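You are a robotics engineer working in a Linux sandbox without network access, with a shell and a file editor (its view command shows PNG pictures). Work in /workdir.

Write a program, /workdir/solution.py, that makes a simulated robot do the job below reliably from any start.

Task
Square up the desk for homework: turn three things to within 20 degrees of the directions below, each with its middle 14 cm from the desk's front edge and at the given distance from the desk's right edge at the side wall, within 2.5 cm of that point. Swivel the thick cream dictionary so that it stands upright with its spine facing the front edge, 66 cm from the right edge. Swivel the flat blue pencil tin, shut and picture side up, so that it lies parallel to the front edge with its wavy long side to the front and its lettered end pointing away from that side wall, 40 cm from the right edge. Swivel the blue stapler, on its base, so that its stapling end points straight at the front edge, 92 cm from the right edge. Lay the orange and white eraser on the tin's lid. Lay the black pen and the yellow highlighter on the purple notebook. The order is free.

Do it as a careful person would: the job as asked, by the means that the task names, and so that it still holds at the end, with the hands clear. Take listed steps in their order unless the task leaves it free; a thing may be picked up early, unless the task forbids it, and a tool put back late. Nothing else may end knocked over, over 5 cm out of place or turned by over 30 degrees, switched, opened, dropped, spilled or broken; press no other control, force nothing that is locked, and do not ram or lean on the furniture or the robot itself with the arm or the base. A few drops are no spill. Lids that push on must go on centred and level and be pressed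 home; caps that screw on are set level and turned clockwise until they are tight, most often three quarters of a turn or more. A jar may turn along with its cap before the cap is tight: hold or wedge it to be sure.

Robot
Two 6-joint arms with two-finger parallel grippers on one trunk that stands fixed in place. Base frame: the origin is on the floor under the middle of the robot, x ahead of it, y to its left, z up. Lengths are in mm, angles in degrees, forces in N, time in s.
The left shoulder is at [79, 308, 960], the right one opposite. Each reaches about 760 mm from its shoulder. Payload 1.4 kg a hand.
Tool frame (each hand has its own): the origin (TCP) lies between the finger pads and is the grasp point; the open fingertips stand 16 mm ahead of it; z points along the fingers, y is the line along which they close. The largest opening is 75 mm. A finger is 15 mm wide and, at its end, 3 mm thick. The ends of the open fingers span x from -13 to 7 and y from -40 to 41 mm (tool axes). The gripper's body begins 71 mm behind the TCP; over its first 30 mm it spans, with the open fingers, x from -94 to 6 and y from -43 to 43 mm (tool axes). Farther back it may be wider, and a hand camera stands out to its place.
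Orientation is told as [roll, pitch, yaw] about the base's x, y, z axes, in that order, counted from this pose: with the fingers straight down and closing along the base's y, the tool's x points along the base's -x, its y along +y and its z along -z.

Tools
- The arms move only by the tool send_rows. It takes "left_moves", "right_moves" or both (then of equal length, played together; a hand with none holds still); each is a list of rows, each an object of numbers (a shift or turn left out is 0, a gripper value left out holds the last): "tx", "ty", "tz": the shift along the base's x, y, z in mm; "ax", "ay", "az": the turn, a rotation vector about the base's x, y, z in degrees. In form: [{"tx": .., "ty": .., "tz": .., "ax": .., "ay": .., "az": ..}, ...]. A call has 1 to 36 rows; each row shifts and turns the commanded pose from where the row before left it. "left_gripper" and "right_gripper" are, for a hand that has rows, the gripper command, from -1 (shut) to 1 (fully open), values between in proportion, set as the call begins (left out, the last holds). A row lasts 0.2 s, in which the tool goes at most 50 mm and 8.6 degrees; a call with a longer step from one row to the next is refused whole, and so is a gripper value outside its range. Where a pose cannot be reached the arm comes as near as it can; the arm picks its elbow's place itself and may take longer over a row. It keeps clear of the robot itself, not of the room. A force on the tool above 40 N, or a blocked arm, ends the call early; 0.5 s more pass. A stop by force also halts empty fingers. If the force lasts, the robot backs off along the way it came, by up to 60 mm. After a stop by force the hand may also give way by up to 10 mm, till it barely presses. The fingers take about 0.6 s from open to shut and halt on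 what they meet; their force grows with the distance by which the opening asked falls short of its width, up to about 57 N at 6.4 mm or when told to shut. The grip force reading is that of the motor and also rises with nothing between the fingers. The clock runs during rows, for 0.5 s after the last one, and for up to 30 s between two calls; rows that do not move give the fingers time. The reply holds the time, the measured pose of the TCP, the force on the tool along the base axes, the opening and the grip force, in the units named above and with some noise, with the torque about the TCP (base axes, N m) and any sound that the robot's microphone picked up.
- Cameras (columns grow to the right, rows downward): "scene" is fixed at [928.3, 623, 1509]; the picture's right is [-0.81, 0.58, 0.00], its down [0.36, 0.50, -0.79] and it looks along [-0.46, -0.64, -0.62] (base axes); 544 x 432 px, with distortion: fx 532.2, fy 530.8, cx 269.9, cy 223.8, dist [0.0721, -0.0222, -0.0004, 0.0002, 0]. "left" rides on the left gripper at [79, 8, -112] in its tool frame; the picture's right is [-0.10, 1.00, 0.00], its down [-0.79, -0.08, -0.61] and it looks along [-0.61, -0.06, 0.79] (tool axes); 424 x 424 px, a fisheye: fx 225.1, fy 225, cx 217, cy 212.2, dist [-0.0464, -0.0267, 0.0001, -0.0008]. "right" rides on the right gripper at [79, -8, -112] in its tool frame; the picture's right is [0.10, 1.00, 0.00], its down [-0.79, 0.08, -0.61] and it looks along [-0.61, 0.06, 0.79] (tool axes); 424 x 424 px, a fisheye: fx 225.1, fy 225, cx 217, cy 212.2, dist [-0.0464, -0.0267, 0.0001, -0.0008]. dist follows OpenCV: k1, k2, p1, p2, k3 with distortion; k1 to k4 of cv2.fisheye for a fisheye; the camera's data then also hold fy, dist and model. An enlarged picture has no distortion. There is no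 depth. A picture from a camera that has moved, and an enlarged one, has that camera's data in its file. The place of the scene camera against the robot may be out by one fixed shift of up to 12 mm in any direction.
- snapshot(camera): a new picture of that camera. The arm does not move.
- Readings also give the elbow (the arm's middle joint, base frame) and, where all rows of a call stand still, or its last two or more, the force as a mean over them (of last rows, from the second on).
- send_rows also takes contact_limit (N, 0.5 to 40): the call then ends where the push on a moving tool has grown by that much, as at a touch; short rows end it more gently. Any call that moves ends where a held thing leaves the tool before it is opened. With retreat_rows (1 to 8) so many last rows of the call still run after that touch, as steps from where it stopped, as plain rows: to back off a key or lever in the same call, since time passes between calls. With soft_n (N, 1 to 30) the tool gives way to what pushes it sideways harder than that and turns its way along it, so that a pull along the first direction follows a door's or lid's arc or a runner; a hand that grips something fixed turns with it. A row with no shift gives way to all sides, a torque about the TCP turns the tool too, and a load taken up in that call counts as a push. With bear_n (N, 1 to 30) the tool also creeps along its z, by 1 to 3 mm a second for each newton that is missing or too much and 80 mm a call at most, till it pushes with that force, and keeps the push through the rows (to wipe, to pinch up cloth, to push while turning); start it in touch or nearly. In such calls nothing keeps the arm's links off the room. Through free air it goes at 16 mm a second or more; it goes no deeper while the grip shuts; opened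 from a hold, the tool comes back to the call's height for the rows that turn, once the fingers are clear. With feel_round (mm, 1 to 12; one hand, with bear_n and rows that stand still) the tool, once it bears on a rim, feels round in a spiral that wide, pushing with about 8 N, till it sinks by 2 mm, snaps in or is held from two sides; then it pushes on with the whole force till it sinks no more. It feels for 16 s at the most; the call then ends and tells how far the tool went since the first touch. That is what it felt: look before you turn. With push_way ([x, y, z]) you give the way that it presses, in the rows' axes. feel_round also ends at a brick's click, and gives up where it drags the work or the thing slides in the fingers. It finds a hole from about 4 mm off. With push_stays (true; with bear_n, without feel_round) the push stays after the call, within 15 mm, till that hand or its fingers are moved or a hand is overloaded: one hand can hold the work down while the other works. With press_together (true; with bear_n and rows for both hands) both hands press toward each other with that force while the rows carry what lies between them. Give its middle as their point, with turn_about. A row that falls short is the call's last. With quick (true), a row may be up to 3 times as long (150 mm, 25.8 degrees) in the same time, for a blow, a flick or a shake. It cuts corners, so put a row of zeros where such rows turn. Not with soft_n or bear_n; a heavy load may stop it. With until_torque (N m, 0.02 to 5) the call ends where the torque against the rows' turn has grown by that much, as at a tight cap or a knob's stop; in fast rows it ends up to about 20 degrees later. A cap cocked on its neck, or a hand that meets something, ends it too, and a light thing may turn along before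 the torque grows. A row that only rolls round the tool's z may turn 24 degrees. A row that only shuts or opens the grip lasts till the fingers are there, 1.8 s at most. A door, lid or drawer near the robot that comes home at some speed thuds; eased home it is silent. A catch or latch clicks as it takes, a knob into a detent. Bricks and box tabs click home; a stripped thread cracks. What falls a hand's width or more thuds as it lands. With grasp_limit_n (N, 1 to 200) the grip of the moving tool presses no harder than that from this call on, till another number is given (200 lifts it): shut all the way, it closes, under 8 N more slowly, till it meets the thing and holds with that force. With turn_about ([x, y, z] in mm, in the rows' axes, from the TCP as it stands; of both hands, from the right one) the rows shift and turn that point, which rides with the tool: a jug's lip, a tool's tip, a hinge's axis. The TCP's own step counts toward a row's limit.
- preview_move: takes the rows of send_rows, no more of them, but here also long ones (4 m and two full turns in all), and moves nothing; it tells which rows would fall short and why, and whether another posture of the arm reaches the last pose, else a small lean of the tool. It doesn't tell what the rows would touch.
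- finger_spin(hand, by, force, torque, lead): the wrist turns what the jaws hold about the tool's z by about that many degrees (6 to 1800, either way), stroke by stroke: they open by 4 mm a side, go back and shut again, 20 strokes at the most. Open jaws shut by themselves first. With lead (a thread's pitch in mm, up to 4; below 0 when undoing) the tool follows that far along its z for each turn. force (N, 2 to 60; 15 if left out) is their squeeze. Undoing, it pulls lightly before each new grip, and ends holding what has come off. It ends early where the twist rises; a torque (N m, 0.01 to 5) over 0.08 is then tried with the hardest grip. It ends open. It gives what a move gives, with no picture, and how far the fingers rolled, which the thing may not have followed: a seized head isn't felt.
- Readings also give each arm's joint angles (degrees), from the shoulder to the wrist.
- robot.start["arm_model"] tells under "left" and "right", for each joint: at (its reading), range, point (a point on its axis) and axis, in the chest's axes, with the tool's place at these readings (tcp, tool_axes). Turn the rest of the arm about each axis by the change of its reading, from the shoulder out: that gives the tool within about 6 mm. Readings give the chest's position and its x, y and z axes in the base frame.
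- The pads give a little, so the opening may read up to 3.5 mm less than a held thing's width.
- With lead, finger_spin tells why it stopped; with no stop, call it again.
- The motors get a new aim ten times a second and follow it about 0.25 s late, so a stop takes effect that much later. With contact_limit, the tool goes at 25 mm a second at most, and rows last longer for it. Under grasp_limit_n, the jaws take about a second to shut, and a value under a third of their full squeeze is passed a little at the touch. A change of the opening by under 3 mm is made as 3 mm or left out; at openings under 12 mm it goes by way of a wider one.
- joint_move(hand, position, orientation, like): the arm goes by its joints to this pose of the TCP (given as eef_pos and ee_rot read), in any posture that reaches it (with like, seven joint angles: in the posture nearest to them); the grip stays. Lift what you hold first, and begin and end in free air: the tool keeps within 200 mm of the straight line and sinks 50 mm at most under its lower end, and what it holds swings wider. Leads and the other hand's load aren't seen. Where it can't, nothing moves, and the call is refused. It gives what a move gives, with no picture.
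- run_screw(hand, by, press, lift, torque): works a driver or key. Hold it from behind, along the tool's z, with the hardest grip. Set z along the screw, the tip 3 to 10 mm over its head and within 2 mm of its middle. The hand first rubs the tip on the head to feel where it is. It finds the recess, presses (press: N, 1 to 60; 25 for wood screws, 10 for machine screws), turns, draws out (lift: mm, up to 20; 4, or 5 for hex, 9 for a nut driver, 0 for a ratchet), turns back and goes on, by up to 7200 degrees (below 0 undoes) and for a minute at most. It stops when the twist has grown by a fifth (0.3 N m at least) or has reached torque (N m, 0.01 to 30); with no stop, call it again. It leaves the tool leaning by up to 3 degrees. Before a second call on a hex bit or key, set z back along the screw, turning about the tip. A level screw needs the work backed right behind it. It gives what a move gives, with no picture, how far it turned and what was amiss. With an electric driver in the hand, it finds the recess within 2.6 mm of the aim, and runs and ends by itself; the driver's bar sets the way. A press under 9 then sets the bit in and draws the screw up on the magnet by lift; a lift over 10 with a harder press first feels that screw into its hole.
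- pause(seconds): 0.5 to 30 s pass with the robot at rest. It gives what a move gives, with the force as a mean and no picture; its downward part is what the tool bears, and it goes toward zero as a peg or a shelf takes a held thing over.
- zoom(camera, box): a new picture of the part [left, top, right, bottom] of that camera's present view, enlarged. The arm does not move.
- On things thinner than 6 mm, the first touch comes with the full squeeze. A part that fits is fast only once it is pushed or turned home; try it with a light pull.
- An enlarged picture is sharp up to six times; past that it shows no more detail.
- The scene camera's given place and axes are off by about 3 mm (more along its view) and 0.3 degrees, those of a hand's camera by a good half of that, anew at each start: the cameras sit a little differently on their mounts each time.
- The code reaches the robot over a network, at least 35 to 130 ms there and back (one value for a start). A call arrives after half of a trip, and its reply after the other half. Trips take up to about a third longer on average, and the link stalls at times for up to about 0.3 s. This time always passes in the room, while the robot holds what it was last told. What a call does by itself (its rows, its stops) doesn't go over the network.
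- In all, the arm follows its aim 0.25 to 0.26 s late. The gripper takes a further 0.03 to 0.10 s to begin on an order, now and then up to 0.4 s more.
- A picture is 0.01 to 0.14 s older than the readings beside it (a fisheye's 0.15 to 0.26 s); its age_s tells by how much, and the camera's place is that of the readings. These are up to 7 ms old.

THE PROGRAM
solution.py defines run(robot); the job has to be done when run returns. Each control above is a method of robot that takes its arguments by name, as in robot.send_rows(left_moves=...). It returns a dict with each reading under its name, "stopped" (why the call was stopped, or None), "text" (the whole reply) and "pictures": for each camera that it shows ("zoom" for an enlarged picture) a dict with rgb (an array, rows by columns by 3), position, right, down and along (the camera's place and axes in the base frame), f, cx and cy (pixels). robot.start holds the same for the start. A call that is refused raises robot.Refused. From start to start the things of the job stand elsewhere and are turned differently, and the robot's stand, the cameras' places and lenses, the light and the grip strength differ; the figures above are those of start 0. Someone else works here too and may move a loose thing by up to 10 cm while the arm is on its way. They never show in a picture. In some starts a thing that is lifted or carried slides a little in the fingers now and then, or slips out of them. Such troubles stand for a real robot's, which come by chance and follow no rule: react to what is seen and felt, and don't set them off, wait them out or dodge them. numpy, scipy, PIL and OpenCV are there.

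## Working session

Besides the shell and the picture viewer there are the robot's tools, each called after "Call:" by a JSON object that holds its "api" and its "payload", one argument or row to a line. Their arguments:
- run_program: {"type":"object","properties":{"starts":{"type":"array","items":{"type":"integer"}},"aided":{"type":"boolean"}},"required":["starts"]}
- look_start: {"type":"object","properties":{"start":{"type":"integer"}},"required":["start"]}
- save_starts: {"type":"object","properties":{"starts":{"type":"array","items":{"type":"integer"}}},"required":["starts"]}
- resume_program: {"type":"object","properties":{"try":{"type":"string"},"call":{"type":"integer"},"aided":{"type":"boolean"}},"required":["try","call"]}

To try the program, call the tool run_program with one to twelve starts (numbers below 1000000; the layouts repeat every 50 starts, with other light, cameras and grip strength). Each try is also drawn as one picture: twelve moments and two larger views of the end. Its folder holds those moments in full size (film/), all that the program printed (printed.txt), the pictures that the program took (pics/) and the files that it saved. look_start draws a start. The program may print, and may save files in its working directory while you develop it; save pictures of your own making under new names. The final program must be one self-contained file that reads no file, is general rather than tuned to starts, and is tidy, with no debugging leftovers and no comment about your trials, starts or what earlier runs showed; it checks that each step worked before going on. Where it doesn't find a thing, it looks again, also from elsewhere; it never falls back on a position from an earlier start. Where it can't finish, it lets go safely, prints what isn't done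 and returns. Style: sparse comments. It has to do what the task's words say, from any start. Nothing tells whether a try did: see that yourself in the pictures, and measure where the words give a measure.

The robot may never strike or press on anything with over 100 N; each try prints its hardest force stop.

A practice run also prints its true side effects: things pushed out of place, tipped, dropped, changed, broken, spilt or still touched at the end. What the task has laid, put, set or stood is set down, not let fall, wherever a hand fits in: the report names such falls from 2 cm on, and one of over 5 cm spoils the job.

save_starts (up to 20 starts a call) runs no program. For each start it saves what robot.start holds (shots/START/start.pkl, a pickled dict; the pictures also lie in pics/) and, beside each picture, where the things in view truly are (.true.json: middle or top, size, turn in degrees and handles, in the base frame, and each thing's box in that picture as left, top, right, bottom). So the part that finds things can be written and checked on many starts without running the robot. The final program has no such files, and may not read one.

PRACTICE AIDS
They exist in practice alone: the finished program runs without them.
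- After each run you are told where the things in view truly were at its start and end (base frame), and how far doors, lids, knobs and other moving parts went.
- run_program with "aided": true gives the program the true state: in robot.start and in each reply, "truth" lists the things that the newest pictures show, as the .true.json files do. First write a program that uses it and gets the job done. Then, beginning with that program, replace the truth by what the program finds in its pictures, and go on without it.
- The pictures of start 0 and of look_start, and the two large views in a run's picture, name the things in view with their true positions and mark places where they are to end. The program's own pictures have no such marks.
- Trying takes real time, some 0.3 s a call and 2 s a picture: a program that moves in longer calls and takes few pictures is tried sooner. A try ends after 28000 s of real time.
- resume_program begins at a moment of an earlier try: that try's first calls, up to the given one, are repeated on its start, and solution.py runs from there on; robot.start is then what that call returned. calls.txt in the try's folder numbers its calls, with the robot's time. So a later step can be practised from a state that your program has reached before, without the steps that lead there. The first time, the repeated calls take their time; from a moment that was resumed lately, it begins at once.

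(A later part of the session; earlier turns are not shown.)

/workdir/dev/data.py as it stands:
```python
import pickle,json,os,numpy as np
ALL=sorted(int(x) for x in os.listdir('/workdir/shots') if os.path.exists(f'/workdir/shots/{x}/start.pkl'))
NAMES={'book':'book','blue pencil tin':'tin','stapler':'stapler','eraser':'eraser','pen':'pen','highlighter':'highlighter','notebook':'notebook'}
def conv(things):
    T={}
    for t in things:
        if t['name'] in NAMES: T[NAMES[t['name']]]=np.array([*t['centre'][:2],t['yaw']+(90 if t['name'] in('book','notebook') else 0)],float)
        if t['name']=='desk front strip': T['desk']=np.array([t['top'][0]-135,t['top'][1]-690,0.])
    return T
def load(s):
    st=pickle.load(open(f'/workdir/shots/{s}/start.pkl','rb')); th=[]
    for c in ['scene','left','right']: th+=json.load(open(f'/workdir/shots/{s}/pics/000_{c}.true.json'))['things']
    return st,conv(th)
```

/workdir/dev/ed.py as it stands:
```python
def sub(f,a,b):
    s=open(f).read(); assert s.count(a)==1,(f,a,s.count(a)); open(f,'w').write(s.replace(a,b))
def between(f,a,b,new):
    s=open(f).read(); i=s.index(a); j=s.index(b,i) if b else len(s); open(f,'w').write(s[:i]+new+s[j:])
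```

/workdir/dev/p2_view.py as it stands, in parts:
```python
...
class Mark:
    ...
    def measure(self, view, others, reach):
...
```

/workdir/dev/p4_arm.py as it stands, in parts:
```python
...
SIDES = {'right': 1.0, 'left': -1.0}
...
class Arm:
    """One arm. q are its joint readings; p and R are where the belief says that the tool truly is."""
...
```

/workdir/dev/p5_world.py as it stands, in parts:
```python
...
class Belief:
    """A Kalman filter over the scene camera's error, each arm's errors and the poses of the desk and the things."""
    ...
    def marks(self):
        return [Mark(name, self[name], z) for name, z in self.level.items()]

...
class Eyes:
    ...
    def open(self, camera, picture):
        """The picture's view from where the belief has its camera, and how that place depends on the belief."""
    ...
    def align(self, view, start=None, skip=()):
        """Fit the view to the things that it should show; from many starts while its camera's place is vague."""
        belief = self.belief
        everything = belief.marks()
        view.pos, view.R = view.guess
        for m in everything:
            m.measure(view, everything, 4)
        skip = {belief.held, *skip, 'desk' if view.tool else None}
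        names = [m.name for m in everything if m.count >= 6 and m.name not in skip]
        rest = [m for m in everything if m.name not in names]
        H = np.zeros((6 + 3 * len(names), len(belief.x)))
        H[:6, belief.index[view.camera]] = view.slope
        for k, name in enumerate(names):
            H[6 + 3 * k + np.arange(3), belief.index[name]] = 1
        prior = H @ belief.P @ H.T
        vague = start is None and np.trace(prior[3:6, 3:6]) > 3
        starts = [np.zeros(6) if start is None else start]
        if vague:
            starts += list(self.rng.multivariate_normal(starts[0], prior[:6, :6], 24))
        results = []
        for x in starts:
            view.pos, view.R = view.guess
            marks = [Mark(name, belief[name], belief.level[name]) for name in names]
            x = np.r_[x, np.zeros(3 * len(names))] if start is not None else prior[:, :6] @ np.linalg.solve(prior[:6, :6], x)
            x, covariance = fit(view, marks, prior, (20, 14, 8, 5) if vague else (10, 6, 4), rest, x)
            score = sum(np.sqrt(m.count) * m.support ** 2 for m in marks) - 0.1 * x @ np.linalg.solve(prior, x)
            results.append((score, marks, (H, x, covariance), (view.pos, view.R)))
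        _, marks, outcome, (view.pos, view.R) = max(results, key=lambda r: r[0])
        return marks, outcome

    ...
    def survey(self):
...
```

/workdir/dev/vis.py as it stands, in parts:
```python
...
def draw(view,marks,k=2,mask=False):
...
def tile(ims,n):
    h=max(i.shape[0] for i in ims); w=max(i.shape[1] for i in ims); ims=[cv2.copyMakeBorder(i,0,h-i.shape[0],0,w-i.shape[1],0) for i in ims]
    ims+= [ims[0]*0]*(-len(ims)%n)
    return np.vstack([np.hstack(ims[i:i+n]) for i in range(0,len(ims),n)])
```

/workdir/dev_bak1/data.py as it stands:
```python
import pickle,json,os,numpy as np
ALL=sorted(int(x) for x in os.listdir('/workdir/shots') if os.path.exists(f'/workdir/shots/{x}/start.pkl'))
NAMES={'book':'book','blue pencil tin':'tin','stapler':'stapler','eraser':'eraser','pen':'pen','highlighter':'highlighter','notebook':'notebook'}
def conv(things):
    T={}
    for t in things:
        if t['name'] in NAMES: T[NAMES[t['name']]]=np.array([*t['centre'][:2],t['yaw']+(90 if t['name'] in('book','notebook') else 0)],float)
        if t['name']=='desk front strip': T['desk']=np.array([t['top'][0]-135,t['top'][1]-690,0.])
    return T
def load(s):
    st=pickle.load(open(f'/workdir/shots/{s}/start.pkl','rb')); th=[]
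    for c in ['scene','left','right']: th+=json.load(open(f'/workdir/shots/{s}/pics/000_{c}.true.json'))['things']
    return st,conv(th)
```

```bash
cd /workdir; cat runs/010_start7/trace.txt | sed 's/  */ /g' | cut -c1-190 | sed -n 1,140p; cat dev/vis.py
```

```text
1 look scene des:0.95/91 boo:0.94/116 not:0.97/64 tin:0.95/55 sta:0.98/41 hig:0.95/24 pen:0.96/22 LOST ['eraser'] 
2 look scene des:0.97/71 not:0.83/150 tin:0.95/75 hig:0.82/57 pen:0.93/52 LOST ['eraser'] [445.2 456.2 310. 0. ] 
3 look scene des:0.99/103 boo:0.92/66 not:0.68/81 tin:0.91/124 hig:0.80/55 pen:0.91/50 era:0.99/26 [445.4 456.1 310. 0. ] 
4 look scene des:1.00/84 boo:0.87/227 tin:0.91/94 sta*:0.97/58 hig:0.78/29 era*:0.98/23 [447.7 455.2 310.1 0. ] 
5 look scene des:1.00/93 boo:0.84/205 sta:0.92/96 
5 look right des:0.92/93 boo:0.89/84 not:0.96/35 tin:0.98/32 hig:0.92/44 pen:0.85/30 era:0.92/14 dz 216.2
5 look left des:0.28/102 boo:0.76/76 not:0.93/23 tin:0.92/32 sta:0.90/36 hig:0.92/13 pen:0.92/6 era:0.83/13 dz 212.8
5 PLAN highlighter right lean 0 tip [5. 0. 0.] skew 0.0 cost 0.9 [ 359.2 -166.9 79.3 0. ] -> [ 504.6 -359.1 77. 13. ]
6 move r 12 err [-0.4 0.3 -1.5] dq [-0. 0.2 0.1 -0.1 -0.2 0. ] F [-0. 0. 1.] w 36.0 
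7 look right des:0.92/68 not:0.98/29 tin:0.99/25 hig*:0.99/55 pen:0.82/39 [ 359.4 -166.4 79.6 0. ] dz 88.1
8 move r 4 err [ 2.1 -0.8 2.5] dq [-0.2 -0.3 -0.2 0.2 0.1 -0.1] F [-4. -1. 0.] w 36.0 
9 look right des:0.85/49 not:0.97/23 tin:0.98/17 hig*:0.99/83 pen:0.75/35 [ 359.3 -166.8 79.1 0. ] dz 48.9
10 move r 1 err [-0.8 -0.1 -1. ] dq [ 0. 0. 0.2 -0.2 -0.1 -0.1] F [-0. 1. 2.] w 36.0 
11 move r 1 err [-1. -1.2 -0.2] dq [ 0. -0.1 0.2 0. 0.2 -0. ] F [ 2. 0. -2.] w 36.0 
12 move r 1 err [1.2 1.4 0.3] dq [ 0. 0. -0.2 -0.2 -0.2 0.1] F [-4. -2. 1.] w 36.0 
13 move r 5 err [-0.4 -0.9 3.9] dq [ 0.1 -0.6 -0.1 0.8 0.4 -0.1] F [-0. 1. 4.] w 36.0 
14 look right des:0.67/44 not:0.88/11 tin:0.93/14 hig:0.97/96 pen:0.83/36 dz 15.4
15 grip (0, 20) 16.6 16.1
16 TRUTH highlighter [ 354. -169. 788. -9.] -> [ 356. -166. 819. 93.]
16 move r 4 err [1.4 1.2 2.1] dq [-0.1 -0.1 -0.5 0.4 -0.3 -0.1] F [ 5. 3. -2.] w 16.6 
17 TRUTH highlighter [ 356. -166. 819. 93.] -> [ 500. -357. 819. 93.]
17 move r 25 err [-1.5 0.4 0.9] dq [ 0.1 0. -0.3 0.7 0. -0. ] F [-10. 1. -0.] w 16.6 
18 look right des:0.66/46 not*:0.87/164 pen:0.93/56 [ 529.1 -367.1 91.9 0. ] dz 46.5
19 TRUTH highlighter [ 500. -357. 819. 94.] -> [ 498. -358. 801. -22.]
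19 move r 5 err [-1.6 0.6 3.6] dq [ 0.1 -0.4 -0.2 0.9 0.2 0. ] F [ 0. -0. 4.] w 16.6 
20 grip (36,) 36.4 0.2
21 move r 3 err [-1.2 0.6 0.8] dq [ 0.1 -0.2 0.1 0.3 0.1 0. ] F [ 0. -1. -1.] w 36.5 
22 move r 3 err [-0.8 1.2 -0.9] dq [ 0.2 0. 0.2 -0. 0.1 0. ] F [ 5. -1. -0.] w 36.5 
23 look right des:0.72/59 not:0.88/133 hig*:0.98/59 pen:0.93/49 [ 502.3 -355.1 77. 13. ] dz 102.7
23 PLAN pen right lean 15 tip [0. 0. 0.] skew 0.0 cost 1.1 [ 407.5 -302.9 91.4 0. ] -> [ 554.9 -366.6 92.1 13. ]
24 move r 21 err [0.8 0.1 0.7] dq [ 0. -0.1 -0.1 -0. 0. 0.2] F [ 4. -0. -1.] w 27.5 
25 look right des:0.43/50 not:0.76/93 hig:0.99/54 pen*:0.81/58 [ 408.8 -301.9 91.3 0. ] dz 83.0
26 move r 4 err [3.2 0.2 1.3] dq [-0.1 0.1 -0.6 0.1 -0.2 0.2] F [-3. -0. 0.] w 27.5 
27 look right des:0.78/52 not:0.90/85 hig:0.99/42 pen*:0.84/68 [ 408.5 -302.9 91.1 0. ] dz 39.7
28 move r 1 err [-1.7 -0.4 -0.8] dq [ 0.1 -0.1 0.3 -0.1 0.4 -0.1] F [ 4. 0. -1.] w 27.5 
29 move r 1 err [-0.5 0.2 1.1] dq [-0.2 0.1 -0.5 0.8 -0.4 -0. ] F [-4. 0. 0.] w 27.5 
30 move r 1 err [-1.6 0.2 -1.4] dq [ 0. -0.1 0.5 -0.4 0. -0. ] F [ 4. -0. -1.] w 27.5 
31 move r 4 err [-0.5 -0.4 6.7] dq [-0.1 -1. -0.3 1.3 0. -0.1] F [-1. 0. 6.] w 27.5 
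32 look right des:0.92/51 not:0.99/69 hig:0.95/40 pen:0.77/72 dz 17.9
33 grip (0, 20) 9.0 18.6
34 TRUTH pen [ 400. -315. 785. -88.] -> [ 403. -315. 824. -89.]
34 move r 5 err [ 1.3 -0.1 1.1] dq [ 0. 0.2 -0.6 0.5 0. -0. ] F [-0. 0. -2.] w 9.0 
35 TRUTH pen [ 403. -315. 824. -89.] -> [ 547. -379. 825. -87.]
35 move r 22 err [-0.5 -0.9 2. ] dq [-0. -1. 1.4 -1. 0.2 -0.1] F [-7. 2. -0.] w 9.0 
36 look right des:0.85/22 not*:0.99/161 hig:0.98/80 [ 532. -366.9 91.8 0. ] dz 57.2
37 TRUTH pen [ 547. -379. 825. -87.] -> [ 548. -379. 798. -87.]
37 move r 7 err [0.9 0.5 5.3] dq [ 0.1 -0.7 0.1 0.2 -0. 0.1] F [-5. 1. 3.] w 9.0 
38 grip (27,) 27.0 0.0
39 move r 2 err [-0.9 1. -1.9] dq [ 0.1 0. 0.4 -0.2 0. 0. ] F [ 0. -0. -2.] w 27.0 
40 move r 3 err [-0.3 -0. -1.4] dq [-0. 0.4 -0.5 0.5 0. 0.1] F [7. 0. 0.] w 27.0 
41 look right des:0.74/29 not:1.00/146 hig:0.99/71 pen*:0.92/43 [ 725. -329.2 81.9 0. ] dz 94.1
41 PLAN tin left lean 20 tip [-60. 2. 5.] skew 0.0 cost 0.6 [503.6 -20.3 319.8 0. ] -> [466.7 -94.5 269.8 0. ]
42 move r 17 err [-0.3 0.8 2.1] dq [ 0.1 -0.3 -0.2 0.1 -0.2 -0.2] F [4. 1. 2.] w 27.0 
43 move l 21 err [ 1.2 0.5 -1.2] dq [-0.2 0.2 -0. -0.2 0. 0.1] F [-2. 1. 2.] w 75.1 
44 GONE {'tin'}
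44 look left des:0.08/57 boo:0.67/27 tin*:0.13/83 era:0.97/36 [503.6 -20.7 319.8 0. ] dz 94.7
45 look scene des:0.94/38 boo:0.96/85 not:0.91/45 tin*:0.89/128 hig:0.32/6 era:0.97/29 [504.3 -22.8 319.7 0. ] 
46 move l 4 err [ 2.2 -0.3 1. ] dq [-0.1 0.3 -0.8 0.4 0.1 0.1] F [-5. 4. -1.] w 75.1 
47 GONE {'tin'}
47 look left des:0.11/57 not:0.17/7 tin*:0.12/104 [504.3 -22.8 319.7 0. ] dz 53.3
48 look scene des:1.00/27 boo:0.97/84 not:0.93/46 tin*:0.95/99 hig:0.27/7 era:0.97/29 [504.5 -22.8 319.7 0. ] 
49 move l 1 err [-1. -1.1 -2.3] dq [ 0.1 0.3 0.1 -0.2 -0.2 -0.3] F [ 5. -3. -1.] w 75.1 
50 move l 1 err [-0.7 2.5 -1.9] dq [-0.1 0.2 0.1 0.3 0.4 0.1] F [ 0. 0. -3.] w 75.1 
51 move l 1 err [ 1.8 -2.7 3.3] dq [ 0. -0.2 -0.2 -0.3 -0.4 -0.3] F [ 2. -2. -2.] w 75.1 
52 move l 4 err [ 0.7 0.5 15.8] dq [-0.2 -1.8 -0.4 1.6 -0.2 0. ] F [ 4. -2. 8.] w 74.9 
53 move l 1 err [-4.1 3.9 -4.2] dq [-0.1 0. 0.8 0.3 0. -0.1] F [ 2. -3. -3.] w 75.1 
54 move l 3 err [-1.7 -0.4 1.2] dq [ 0.1 -0.1 -0.2 0.6 -0.1 0. ] F [ 4. -3. -0.] w 75.1 
55 look left des:0.14/59 boo:0.88/17 tin*:0.93/87 era:0.99/30 [489.1 -33.5 320. 0. ] dz 92.8
55 PLAN tin left lean 20 tip [-60. 2. 5.] skew 0.0 cost 0.6 [489.1 -33.5 320. 0. ] -> [467.2 -96.8 269.9 0. ]
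56 move l 2 err [ 0.9 -0.9 1.3] dq [ 0. -0.1 -0.1 -0.2 -0. -0.1] F [ 4. -2. 0.] w 75.1 
57 look left des:0.14/63 boo:0.90/10 not:0.03/7 tin*:0.96/86 pen:0.70/9 era:0.98/29 [487.9 -33.4 319.9 0. ] dz 98.2
58 move l 4 err [ 1.5 -0.8 3.5] dq [-0. -0.6 0.4 -0.6 -0. 0. ] F [-5. 3. 0.] w 75.1 
59 look left des:0.08/65 tin*:0.95/103 [488.4 -33.2 320. 0. ] dz 56.5
60 move l 1 err [1.1 0.1 2.1] dq [-0.1 -0.3 0. -0.1 -0.1 0. ] F [-2. 0. 2.] w 75.1 
61 move l 1 err [-1. -0.4 -0.5] dq [0.2 0. 0. 0.1 0.2 0. ] F [-3. 3. 1.] w 75.1 
62 move l 3 err [-0.4 0.8 0.1] dq [-0.1 -0.2 0.4 -0.2 -0.2 0. ] F [ 0. -1. 1.] w 75.1 
63 move l 2 err [-1.5 -0.2 -0.6] dq [0.2 0. 0. 0.2 0.2 0.1] F [-0. 1. 2.] w 75.1 
64 look left des:0.10/61 tin:0.89/86 dz 20.4
65 grip (0, 25) 63.0 26.4
66 TRUTH tin [499. -28. 791. -40.] -> [479. -87. 791. -89.]
67 TRUTH tin [479. -87. 791. -89.] -> [477. -89. 792. -90.]
67 move l 38 err [1.7 2.1 0.1] dq [-0.1 0.1 -0.3 0.3 0.5 -0.2] F [-2. 2. 0.] w 62.8 
68 grip (75,) 74.9 0.1
69 move l 4 err [ 1.4 0.5 -0.2] dq [-0.1 0.5 -0.9 0.5 0.1 0. ] F [ 6. -5. -1.] w 74.9 
70 move l 3 err [-2.1 1.5 -2.8] dq [-0. 0.5 -0.3 0.8 -0.1 -0.1] F [-1. 1. -0.] w 74.9 
71 look left des:0.10/41 not:0.09/17 tin*:0.91/82 hig:0.59/13 pen:0.86/9 era:0.99/16 [469. -94.5 -89.5 0. ] dz 93.5
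71 PLAN eraser right lean 15 tip [-3. 0. 0.] skew 0.0 cost 0.5 [335.1 101.3 79.6 0. ] -> [469. -94.5 90.5 25. ]
72 grip (41,) 41.0 0.1
72 PLAN eraser right lean 15 tip [-3. 0. 0.] skew 0.0 cost 0.5 [335.1 101.3 79.6 0. ] -> [469. -94.5 90.5 25. ]
72 PLAN eraser right lean 15 tip [-3. 0. 0.] skew 0.0 cost 0.5 [335.1 101.3 79.6 0. ] -> [469. -94.5 90.5 25. ]
72 PLAN book left lean 35 tip [ 0. 0. 175.] skew 0.0 cost 0.8 [466.5 244.7 44.8 0. ] -> [467.8 163.4 -0.1 0. ]
74 move l 23 err [ 3.2 -1.6 -1. ] dq [ 0.1 -0.1 0.6 -1.2 -0.1 0.3] F [ 2. -0. 0.] w 74.9 
75 look left des:0.28/40 boo*:0.75/162 sta:0.87/41 [466.1 242.8 44.8 0. ] dz 286.2
76 move l 4 err [0.4 1. 1. ] dq [-0.2 -0.3 0.2 -0.4 -0.1 -0.2] F [ 0. -1. 2.] w 74.9 
77 look left des:0.22/37 boo*:0.68/136 sta:0.84/43 [465. 241. 45.5 0. ] dz 243.2
78 move l 1 err [-0.5 1.5 0.2] dq [-0.1 0.1 -0.2 0.4 0.3 0.1] F [-0. 2. -0.] w 74.9 
79 move l 1 err [ 0. -0.4 -0.4] dq [ 0. -0.4 0.7 -0.8 -0.1 -0.5] F [ 4. -0. 2.] w 74.9 
80 move l 3 err [ 1.7 1.2 -0.1] dq [-0.2 0.4 -0.5 0.3 0.2 0.4] F [ 0. -0. 2.] w 74.9 
81 move l 4 err [-0.4 -1.5 -0.6] dq [ 0.1 0.2 -0.2 0.3 -0.2 0.1] F [ 3. -1. 2.] w 74.9 
82 look left des:0.15/40 boo:0.62/163 sta:0.83/37 dz 187.6
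83 grip (0, 200) 51.8 53.5
84 move l 6 err [0.5 0.1 1.1] dq [ 0. 0. -0.2 0.1 0.1 0.1] F [-5. 2. -8.] w 51.8 load 5.5
85 TRUTH book [460. 240. 888. 45.] -> [464. 173. 888. 0.]
85 move l 27 err [1.8 3.5 1.3] dq [-0.3 0. -0.3 0.2 0.5 0. ] F [ 3. 0. -2.] w 51.8 load 5.5
86 move l 3 err [3.4 6.2 2.6] dq [-0.7 -0.1 -0.3 -0. 0.6 -0.1] F [ 0. 2. -6.] w 51.8 load 5.5
87 move l 4 err [5.3 7.7 2.9] dq [-0.8 -0. -0.3 -0.3 1.1 -0.4] F [ 5. 1. -4.] w 51.8 load 5.5
88 TRUTH book [464. 171. 889. -1.] -> [460. 166. 888. -1.]
88 move l 5 err [4.6 5.6 2.2] dq [-0.6 0.3 -0.7 0.1 0.7 -0.5] F [ 6. -1. -2.] w 51.8 load 5.5
89 move l 6 err [-0. 1.1 -1.3] dq [-0.1 0.1 0.1 0. 0.1 0. ] F [-0. 1. -2.] w 51.8 
90 TRUTH book [459. 166. 888. -1.] -> [459. 168. 887. -1.]
90 grip (75,) 74.9 0.0
91 move l 6 err [0. 0.8 0.2] dq [-0.1 0.4 -0.7 0.8 0. 0. ] F [-6. 4. -5.] w 74.9 
92 move l 3 err [-0.2 1.7 1.7] dq [-0.2 -0.1 -0.2 0.3 0.2 0.2] F [-0. 0. -2.] w 74.9 
93 look left boo*:0.86/128 not:0.35/23 tin:0.95/53 sta:0.89/20 hig:0.62/10 pen:0.90/15 [460.9 162.9 -1.2 0. ] dz 285.6
93 PLAN stapler left lean 15 tip [20. 0. 4.] skew 0.0 cost 0.6 [444.4 452.3 309.3 0. ] -> [468.9 423. 359.8 0. ]
94 move l 20 err [ 1.8 -1.4 -3.2] dq [ 0.3 0.3 0.3 -0.7 0.1 0.1] F [-1. -2. 1.] w 74.9 
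95 look left des:0.15/70 boo:0.80/36 sta*:0.87/77 era:0.78/11 [440.8 449.1 309.8 0. ] dz 129.0
96 move l 4 err [ 1.7 -0.6 2.6] dq [ 0.2 -0.1 -0.5 0.2 0.2 0.5] F [-2. -1. 0.] w 74.9 
97 look left des:0.21/69 boo:0.70/30 sta*:0.82/93 era:0.88/11 [440.3 448.5 309.9 0. ] dz 88.1
98 move l 1 err [-2. 0. -1.2] dq [-0.1 0.1 0.1 0.2 0.1 -0.1] F [4. 2. 0.] w 74.9 
99 move l 1 err [ 1.4 -1. 0.8] dq [ 0.1 -0.1 0. -0.3 -0.1 0.1] F [-1. -0. -2.] w 74.9 
100 move l 1 err [-0.9 1.3 1.5] dq [-0.2 -0.1 -0.2 0.4 0.1 -0.5] F [-4. -2. -1.] w 74.9 
101 move l 4 err [-0.7 -1.2 -1. ] dq [ 0.1 -0.1 0.4 -0.2 0.1 0.2] F [-1. 1. 2.] w 74.9 
102 move l 6 err [-1.5 0.1 -1. ] dq [-0.1 0.1 0.1 0. 0.1 0.1] F [-0. -0. 2.] w 74.9 
103 look left des:0.30/60 sta:0.72/106 era:0.75/10 dz 16.2
104 grip (0, 25) 37.6 21.5
105 TRUTH stapler [440. 449. 796. -50.] -> [464. 423. 796. 0.]
105 move l 24 err [-3.8 -2.6 -5.3] dq [ 0.1 0.3 0.7 -0.2 -0.1 0.3] F [-5. -2. -1.] w 37.6 
106 move l 4 err [-6.7 -2.3 -4.9] dq [-0. 0.2 0.6 0.6 -0.1 -0. ] F [-5. -2. -1.] w 37.6 
107 TRUTH stapler [465. 424. 796. -1.] -> [469. 425. 796. 0.]
107 move l 4 err [-5.1 -2.4 -4.6] dq [0.2 0.2 0.6 0.2 0.2 0.3] F [-3. -0. -1.] w 37.6 
108 grip (75,) 74.5 0.0
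109 move l 8 err [-2.2 -1.6 -3.7] dq [ 0.1 -0.2 1.2 -0.8 0. 0.1] F [-2. -0. -3.] w 74.5 
110 move l 3 err [-1.6 -0.3 -1.3] dq [-0.1 0.1 0.2 0.2 -0.1 0. ] F [7. 2. 1.] w 74.5 
111 look left des:0.42/25 boo:0.90/78 sta*:0.78/71 [469.5 423.1 0.3 0. ] dz 131.1
111 PLAN eraser right lean 35 tip [-3. 0. 0.] skew 0.0 cost 1.2 [340.6 103.2 79.5 0. ] -> [473.9 -94.4 89.7 25. ]
112 move l 8 err [-2.1 -3.1 1.1] dq [ 0.3 -0.8 0.6 0.1 -0.1 0.3] F [3. 1. 2.] w 74.5 
113 move r 16 err [0.7 0.5 1. ] dq [ 0. -0.2 0.2 -0.4 0.1 0.1] F [ 0. -0. 1.] w 41.0 
114 look right des:0.08/61 boo:0.83/69 tin:0.92/20 sta:0.75/8 era*:0.99/23 [344.6 108.1 79.1 0. ] dz 79.2
115 move r 4 err [0.8 0.5 2. ] dq [ 0. -0.2 -0.1 0. 0.1 0.1] F [-3. -3. 1.] w 41.0 
exec(''.join(open(f'/workdir/dev/{n}.py').read() for n in ('p0_base','p1_shapes','p2_view','p3_find','p4_arm','p5_world','p6_plan','p7_work')))
import pickle,kin0
from data import *
np.set_printoptions(suppress=True,linewidth=200,precision=1)
def draw(view,marks,k=2,mask=False):
    im=np.clip(255*(view.rgb/255)**.75,0,255).astype(np.uint8)[:,:,::-1]; im=cv2.resize(im,None,fx=k,fy=k,interpolation=cv2.INTER_CUBIC)
    for m in marks:
        e=m.measure(view,marks,4)
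        if e is None: continue
        uv=view.project(placed(e[0],m.pose,m.z))
        for a,b,w in zip(uv,e[1],e[3]):
            good=w>.5 and np.linalg.norm(a-b)<1.5
            cv2.circle(im,tuple(int(round(v)) for v in (a+.5)*k-.5),1,(0,255,0) if good else (0,0,255),-1)
    return im
def truthmarks(T):
    T={k:v.copy() for k,v in T.items()}
    off={'highlighter':(5.5,0),'pen':(-4,1.0),'notebook':(0,-3.5),'tin':(0,1.0)}
    for k,o in off.items():
        if k in T: T[k][:2]+=(about_z(T[k][2])@[*o,0])[:2]
    return [Mark(k,v) for k,v in T.items()]
def handview(pic,h,r,gain):
    p,R=kin0.pose(r,h); v=View(pic,gain); return View(pic,gain,((p-v.pos)@v.R,v.R.T@R),r[h+'_gripper_width'])
def tile(ims,n):
    h=max(i.shape[0] for i in ims); w=max(i.shape[1] for i in ims); ims=[cv2.copyMakeBorder(i,0,h-i.shape[0],0,w-i.shape[1],0) for i in ims]
    ims+= [ims[0]*0]*(-len(ims)%n)
    return np.vstack([np.hstack(ims[i:i+n]) for i in range(0,len(ims),n)])
```

```bash
cd /workdir/dev; ls; cat t9.py; cat data.py; ls ../runs; ls ../shots | tr '\n' ' '
```

```text
brief.sh
build.sh
cam0.py
collect.py
collect2.py
data.py
devtail.py
ed.py
kin0.py
p0_base.py
p1_shapes.py
p2_view.py
p3_find.py
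p4_arm.py
p5_world.py
p6_plan.py
p7_work.py
poses.pkl
rp.py
scenecams.pkl
score.py
t1.py
t10.py
t11.py
t12.py
t13.py
t14.py
t15.py
t16.py
t17.py
t2.py
t3.py
t4.py
t5.py
t6.py
t7.py
t8.py
t9.py
vis.py
from vis import *
import glob,sys,time
class Replay:
    def __init__(s,log): s.log=log; s.start=log[0][2]; s.k=0
    def __getattr__(s,name):
        def call(**kw):
            s.k+=1; assert s.log[s.k][0]==name; return s.log[s.k][2]
        return call
ims=[]
for d in sorted(glob.glob('../runs/007_*')):
    s=int(d.split('start')[1]); 
    if len(sys.argv)>1 and str(s) not in sys.argv[1:]: continue
    _,T=load(s); TM={m.name:m.pose for m in truthmarks(T)}
    robot=Replay(pickle.load(open(d+'/log.pkl','rb')))
    belief=Belief(); arms={h:Arm(robot,h,belief) for h in SIDES}; eyes=Eyes(robot,belief,arms)
    st=eyes.study
    def study(view,fresh=()):
        r=st(view,fresh); 
        if len(sys.argv)>1: print(view.camera,r); ims.append(draw(view,belief.marks(),1))
        elif view.camera!='scene': print('  ',view.camera,len(r[0]),end='')
        return r
    eyes.study=study; eyes.survey()
    e={n:belief[n]-TM[n] for n in belief.level}; m=np.median(list(e.values()),0)*[1,1,0]
    for n in e: e[n]-=m; e[n][2]=wrap(e[n][2],SHAPES[n].ends)
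    print('\n',s,'shift',m[:2],'missing',[n for n in THINGS if n not in e],{n[:4]:v.round().astype(int).tolist() for n,v in e.items() if np.abs(v).max()>2.5 or n=='desk'},{n[:4]:round(float(v),2) for n,v in belief.sure.items() if v<2 and SHAPES[n].ends==360})
if ims: cv2.imwrite('../v/m.png',tile(ims,3))
import pickle,json,os,numpy as np
ALL=sorted(int(x) for x in os.listdir('/workdir/shots') if os.path.exists(f'/workdir/shots/{x}/start.pkl'))
NAMES={'book':'book','blue pencil tin':'tin','stapler':'stapler','eraser':'eraser','pen':'pen','highlighter':'highlighter','notebook':'notebook'}
def conv(things):
    T={}
    for t in things:
        if t['name'] in NAMES: T[NAMES[t['name']]]=np.array([*t['centre'][:2],t['yaw']+(90 if t['name'] in('book','notebook') else 0)],float)
        if t['name']=='desk front strip': T['desk']=np.array([t['top'][0]-135,t['top'][1]-690,0.])
    return T
def load(s):
    st=pickle.load(open(f'/workdir/shots/{s}/start.pkl','rb')); th=[]
    for c in ['scene','left','right']: th+=json.load(open(f'/workdir/shots/{s}/pics/000_{c}.true.json'))['things']
    return st,conv(th)
002_start1
003_start1
003_start2
006_start0
006_start11
006_start112
007_start10
007_start101
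007_start107
007_start116
007_start13
007_start17
007_start19
007_start3
007_start56
007_start6
008_start0
009_start1
009_start2
009_start3
009_start4
010_start10
010_start11
010_start12
010_start5
010_start6
010_start7
010_start8
010_start9
0 1 10 100 101 102 103 104 105 106 107 108 109 11 110 111 112 113 114 115 116 117 119 12 13 14 15 16 17 19 2 3 4 5 50 51 52 53 54 55 56 57 58 59 6 60 61 62 63 64 65 66 67 69 7 8 9 
```

```bash
cd /workdir/dev; cat > t18.py <<'E'
from vis import *
import glob,sys,time
class Replay:
    def __init__(s,log): s.log=log; s.start=log[0][2]; s.k=0
    def __getattr__(s,name):
        def call(**kw):
            s.k+=1; assert s.log[s.k][0]==name; return s.log[s.k][2]
        return call
ims=[]
for d in sorted(glob.glob('../runs/00[789]_*')+glob.glob('../runs/01*')):
    if len(sys.argv)>1 and not any(d.endswith(a) for a in sys.argv[1:]): continue
    log=pickle.load(open(d+'/log.pkl','rb')); log=log[0] if isinstance(log,tuple) else log
    robot=Replay(log)
    belief=Belief(); arms={h:Arm(robot,h,belief) for h in SIDES}; eyes=Eyes(robot,belief,arms)
    st=eyes.study; out=[]
    def study(view,fresh=()):
        r=st(view,fresh); M=belief.marks()
        if view.camera!='scene':
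            for m in M: m.measure(view,M,4)
            out.append(view.camera[0]+' '+' '.join(f'{m.name[:2]}{m.support*100:.0f}' for m in M if m.count>=6))
            if len(sys.argv)>1: ims.append(draw(view,M,2))
        return r
    eyes.study=study
    try: eyes.survey()
    except AssertionError: out.append('RESCAN')
    print(d.split('/')[-1],' | '.join(out))
if ims: cv2.imwrite('../v/m.png',tile(ims,2))
E
time python3 t18.py; python3 t18.py 010_start7
```

```text
007_start10 r de55 no96 ti97 st82 hi87 pe93 er79 | l de78 bo94 no92 ti96 hi93 pe90 er82
007_start101 r de93 bo89 no84 ti98 st60 hi96 pe85 er88 | l de32 bo82 no89 ti90 st86 er90
007_start107 r de91 bo90 no95 ti98 hi90 pe84 er93 | l de28 bo80 no94 ti92 st74 hi88 pe97 er90
007_start116 r de88 no99 ti97 st67 hi92 pe92 | l de96 bo88 no94 ti86 hi98 er97
007_start13 r de88 bo86 no98 ti97 st35 hi88 pe92 | l de27 bo87 no90 ti86 st88 hi94 er74
007_start17 r de94 bo89 no76 ti97 hi94 pe89 er90 | l de42 bo89 no96 ti88 st86 hi73 er85
007_start19 r de70 no95 ti98 st65 hi93 pe92 er92 | l de46 no92 ti87 bo83 er84
007_start3 r de95 no99 st68 hi89 pe96 ti97 er72 | l de34 no90 st77 hi94 pe98 ti90 er88
007_start56 r de82 bo95 no92 ti98 st71 hi95 pe96 | l de24 bo85 no92 ti95 hi96
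007_start6 r de83 bo96 no96 ti97 st73 hi92 pe93 | l de88 bo88 no92 ti93 hi94
008_start0 r de95 bo97 no71 ti95 st13 hi86 er91 pe87 | l de27 bo88 no94 ti90 st88 hi95 er87
009_start1 r de74 bo78 no91 ti96 st66 hi88 pe86 er85 | l de26 bo90 no86 ti91 st89 er87
009_start2 r de86 bo94 no97 ti96 st63 hi90 pe93 er95 | l de32 bo79 no87 ti87 st76 hi94 er90
009_start3 r de96 no99 ti97 st68 hi89 pe98 er73 | l de38 no91 ti90 st77 hi93 pe95 er87
009_start4 r de87 no99 ti96 st76 hi91 pe88 er83 | l de94 no85 ti92 hi97 pe86 er83
010_start10 r de57 no97 ti96 st81 hi87 pe93 er78 | l de81 bo94 no92 ti96 hi94 pe97 er83
010_start11 r de88 bo99 no94 ti96 st57 hi93 pe82 er79 | l de20 bo87 no93 ti98 st95 er87
010_start12 r de91 bo93 no96 ti97 st65 hi91 pe97 | l de61 no92 ti81 st86 hi90 er94
010_start5 r de61 bo97 no98 ti96 st68 hi91 pe90 | l de27 bo85 no93 ti88 hi94 er85
010_start6 r de84 bo96 no95 ti97 st73 hi92 pe93 | l de86 bo90 no92 ti93 hi95
010_start7 r de92 bo89 no96 ti98 hi92 pe85 er92 | l de28 bo76 no93 ti92 st90 hi92 pe92 er83
010_start8 r de78 bo95 no92 ti98 st61 hi87 pe96 | l de32 bo85 no97 st78 hi85
010_start9 r de91 bo97 no97 ti96 st27 hi91 pe88 er90 | l de30 bo79 no91 ti98 st90 hi89 er83
010_start7 r de92 bo89 no96 ti98 hi92 pe85 er92 | l de28 bo76 no93 ti92 st90 hi92 pe92 er83
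real	3m51.125s
user	3m46.146s
sys	0m4.659s
```

View /workdir/v/m.png

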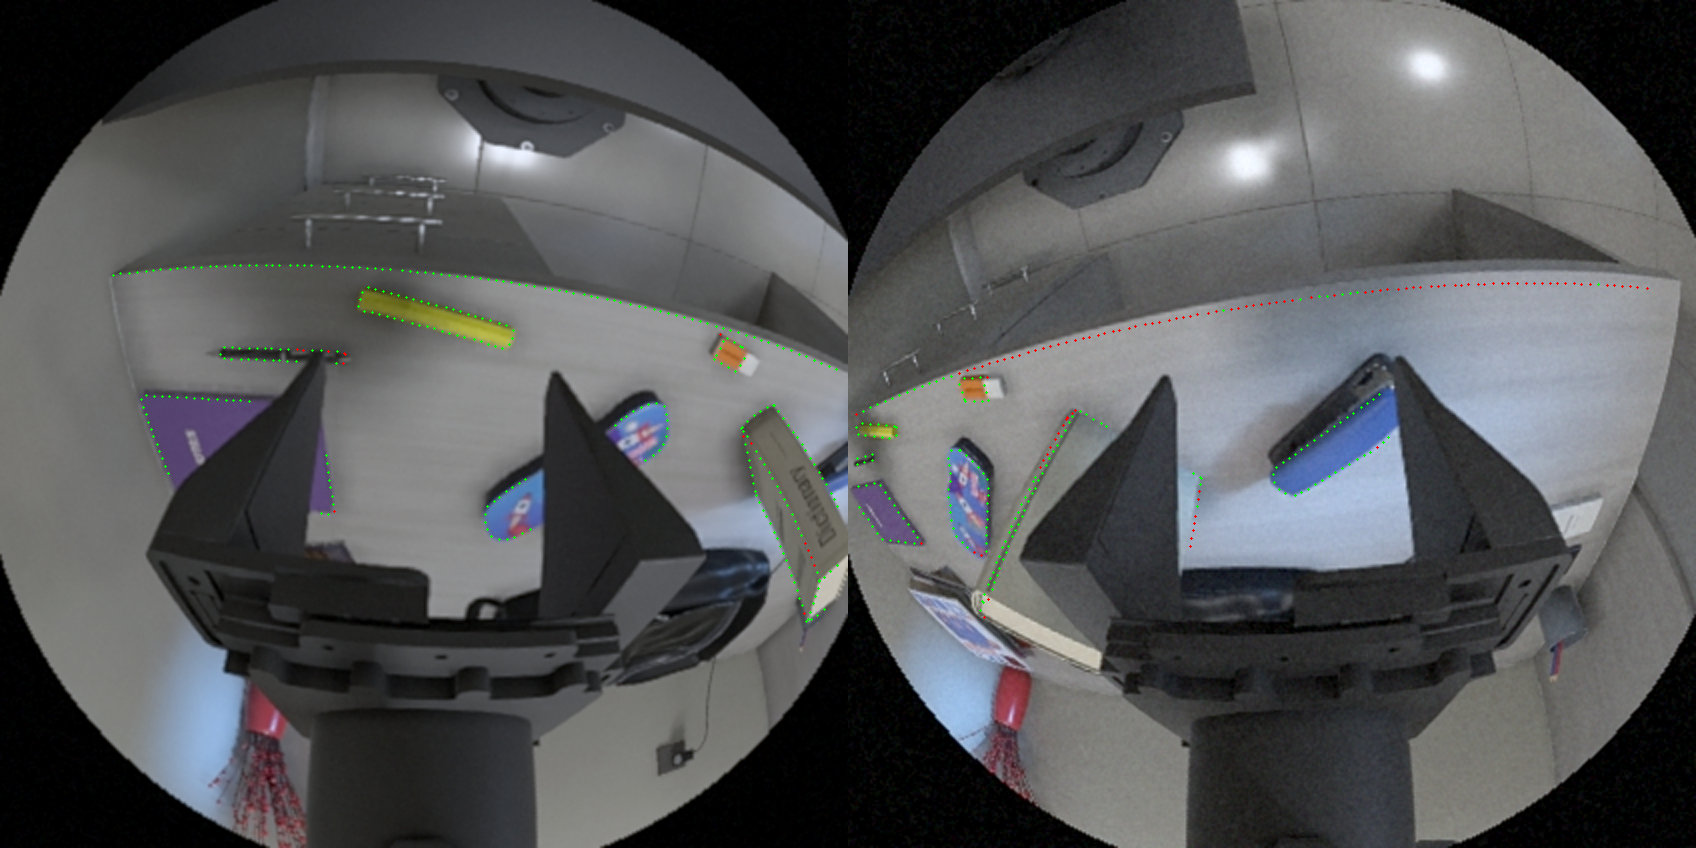

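```bash
cd /workdir/dev; python3 - <<'E'
from ed import *
sub('p5_world.py',"skip = {belief.held, *skip, 'desk' if view.tool else None}","skip = {belief.held, *skip}")
E
cat > t18b.sh <<'E'
python3 t18.py 007_start10 007_start101 007_start107 007_start116 007_start13 007_start17 007_start19 007_start3 007_start56 008_start0 009_start1 009_start2 > /tmp/a.txt &
python3 t18.py 009_start3 009_start4 010_start10 010_start11 010_start12 010_start5 010_start6 010_start7 010_start8 010_start9 > /tmp/b.txt; wait; cat /tmp/a.txt /tmp/b.txt
E
export OMP_NUM_THREADS=1 OPENBLAS_NUM_THREADS=1; time sh t18b.sh
```

```text
007_start10 r de99 no96 ti96 st75 hi81 pe91 er66 | l de100 bo93 no92 ti96 hi91 pe98 er83
007_start101 r de98 bo91 no83 ti97 st58 hi96 pe84 er86 | l de98 bo81 no89 ti91 st78 er91
007_start107 r de99 bo90 no95 ti98 hi89 pe81 er93 | l de99 bo79 no91 ti93 st67 hi89 pe98 er87
007_start116 r de98 no97 ti97 st58 hi91 pe90 | l de100 bo88 no94 ti86 hi97 er97
007_start13 r de99 bo89 no97 ti96 st33 hi85 pe90 | l de99 bo82 no91 ti86 st70 hi92 er93
007_start17 r de99 bo90 no72 ti96 hi94 pe91 er91 | l de100 bo90 no95 ti90 st81 hi78 er85
007_start19 r de99 no91 ti98 st60 hi92 pe92 er92 | l de100 no89 ti87 bo83 er86
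007_start3 r de100 no98 st70 hi88 pe97 ti97 er78 | l de100 no91 st65 hi94 pe91 ti88 er95
007_start56 r de98 bo95 no92 ti97 st70 hi95 pe96 | l de98 bo84 no92 ti95 hi96
008_start0 r de99 bo97 no71 ti95 st13 hi85 er91 pe87 | l de99 bo81 no92 ti88 st75 hi95 er94
009_start1 r de98 bo78 no91 ti96 st68 hi86 pe86 er84 | l de99 bo84 no87 ti91 st74 er97
009_start2 r de98 bo92 no96 ti96 st57 hi89 pe93 er98 | l de99 bo78 no85 ti87 st75 hi96 er95
009_start3 r de100 no98 ti97 st70 hi88 pe98 er78 | l de100 no91 ti88 st66 hi94 pe94 er95
009_start4 r de100 no99 ti97 st78 hi89 pe88 er78 | l de100 no85 ti92 hi95 pe98 er83
010_start10 r de99 no96 ti96 st73 hi83 pe90 er63 | l de100 bo93 no92 ti96 hi92 pe98 er82
010_start11 r de96 bo99 no94 ti96 st56 hi93 pe82 er87 | l de98 bo88 no92 ti92 st86 er91
010_start12 r de99 bo95 no96 ti96 st61 hi91 pe97 | l de100 no91 ti78 st82 hi90 er96
010_start5 r de99 bo97 no97 ti97 st62 hi87 pe90 | l de100 bo83 no92 ti89 hi96 er87
010_start6 r de99 bo96 no95 ti97 st69 hi91 pe93 | l de99 bo88 no93 ti91 hi93
010_start7 r de99 bo89 no96 ti97 hi92 pe85 er92 | l de99 bo77 no94 ti97 st75 hi93 pe97 er90
010_start8 r de99 bo94 no90 ti95 st63 hi86 pe96 | l de100 bo89 no96 st39 hi93
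010_start9 r de98 bo97 no97 ti94 st28 hi91 pe87 er90 | l de100 bo71 no90 ti95 st79 hi93 er84
real	2m7.034s
user	3m44.549s
sys	0m4.403s
```

```bash
cd /workdir/dev; export OMP_NUM_THREADS=1 OPENBLAS_NUM_THREADS=1; sed -i "s/if len(sys.argv)>1: ims.append(draw(view,M,2))/if len(sys.argv)>1 and view.camera=='left': ims.append(draw(view,M,2)[150:700])/" t18.py; python3 t18.py 010_start7 010_start8 007_start13 009_start3
```

```text
007_start13 r de99 bo89 no97 ti96 st33 hi85 pe90 | l de99 bo82 no91 ti86 st70 hi92 er93
009_start3 r de100 no98 ti97 st70 hi88 pe98 er78 | l de100 no91 ti88 st66 hi94 pe94 er95
010_start7 r de99 bo89 no96 ti97 hi92 pe85 er92 | l de99 bo77 no94 ti97 st75 hi93 pe97 er90
010_start8 r de99 bo94 no90 ti95 st63 hi86 pe96 | l de100 bo89 no96 st39 hi93
```

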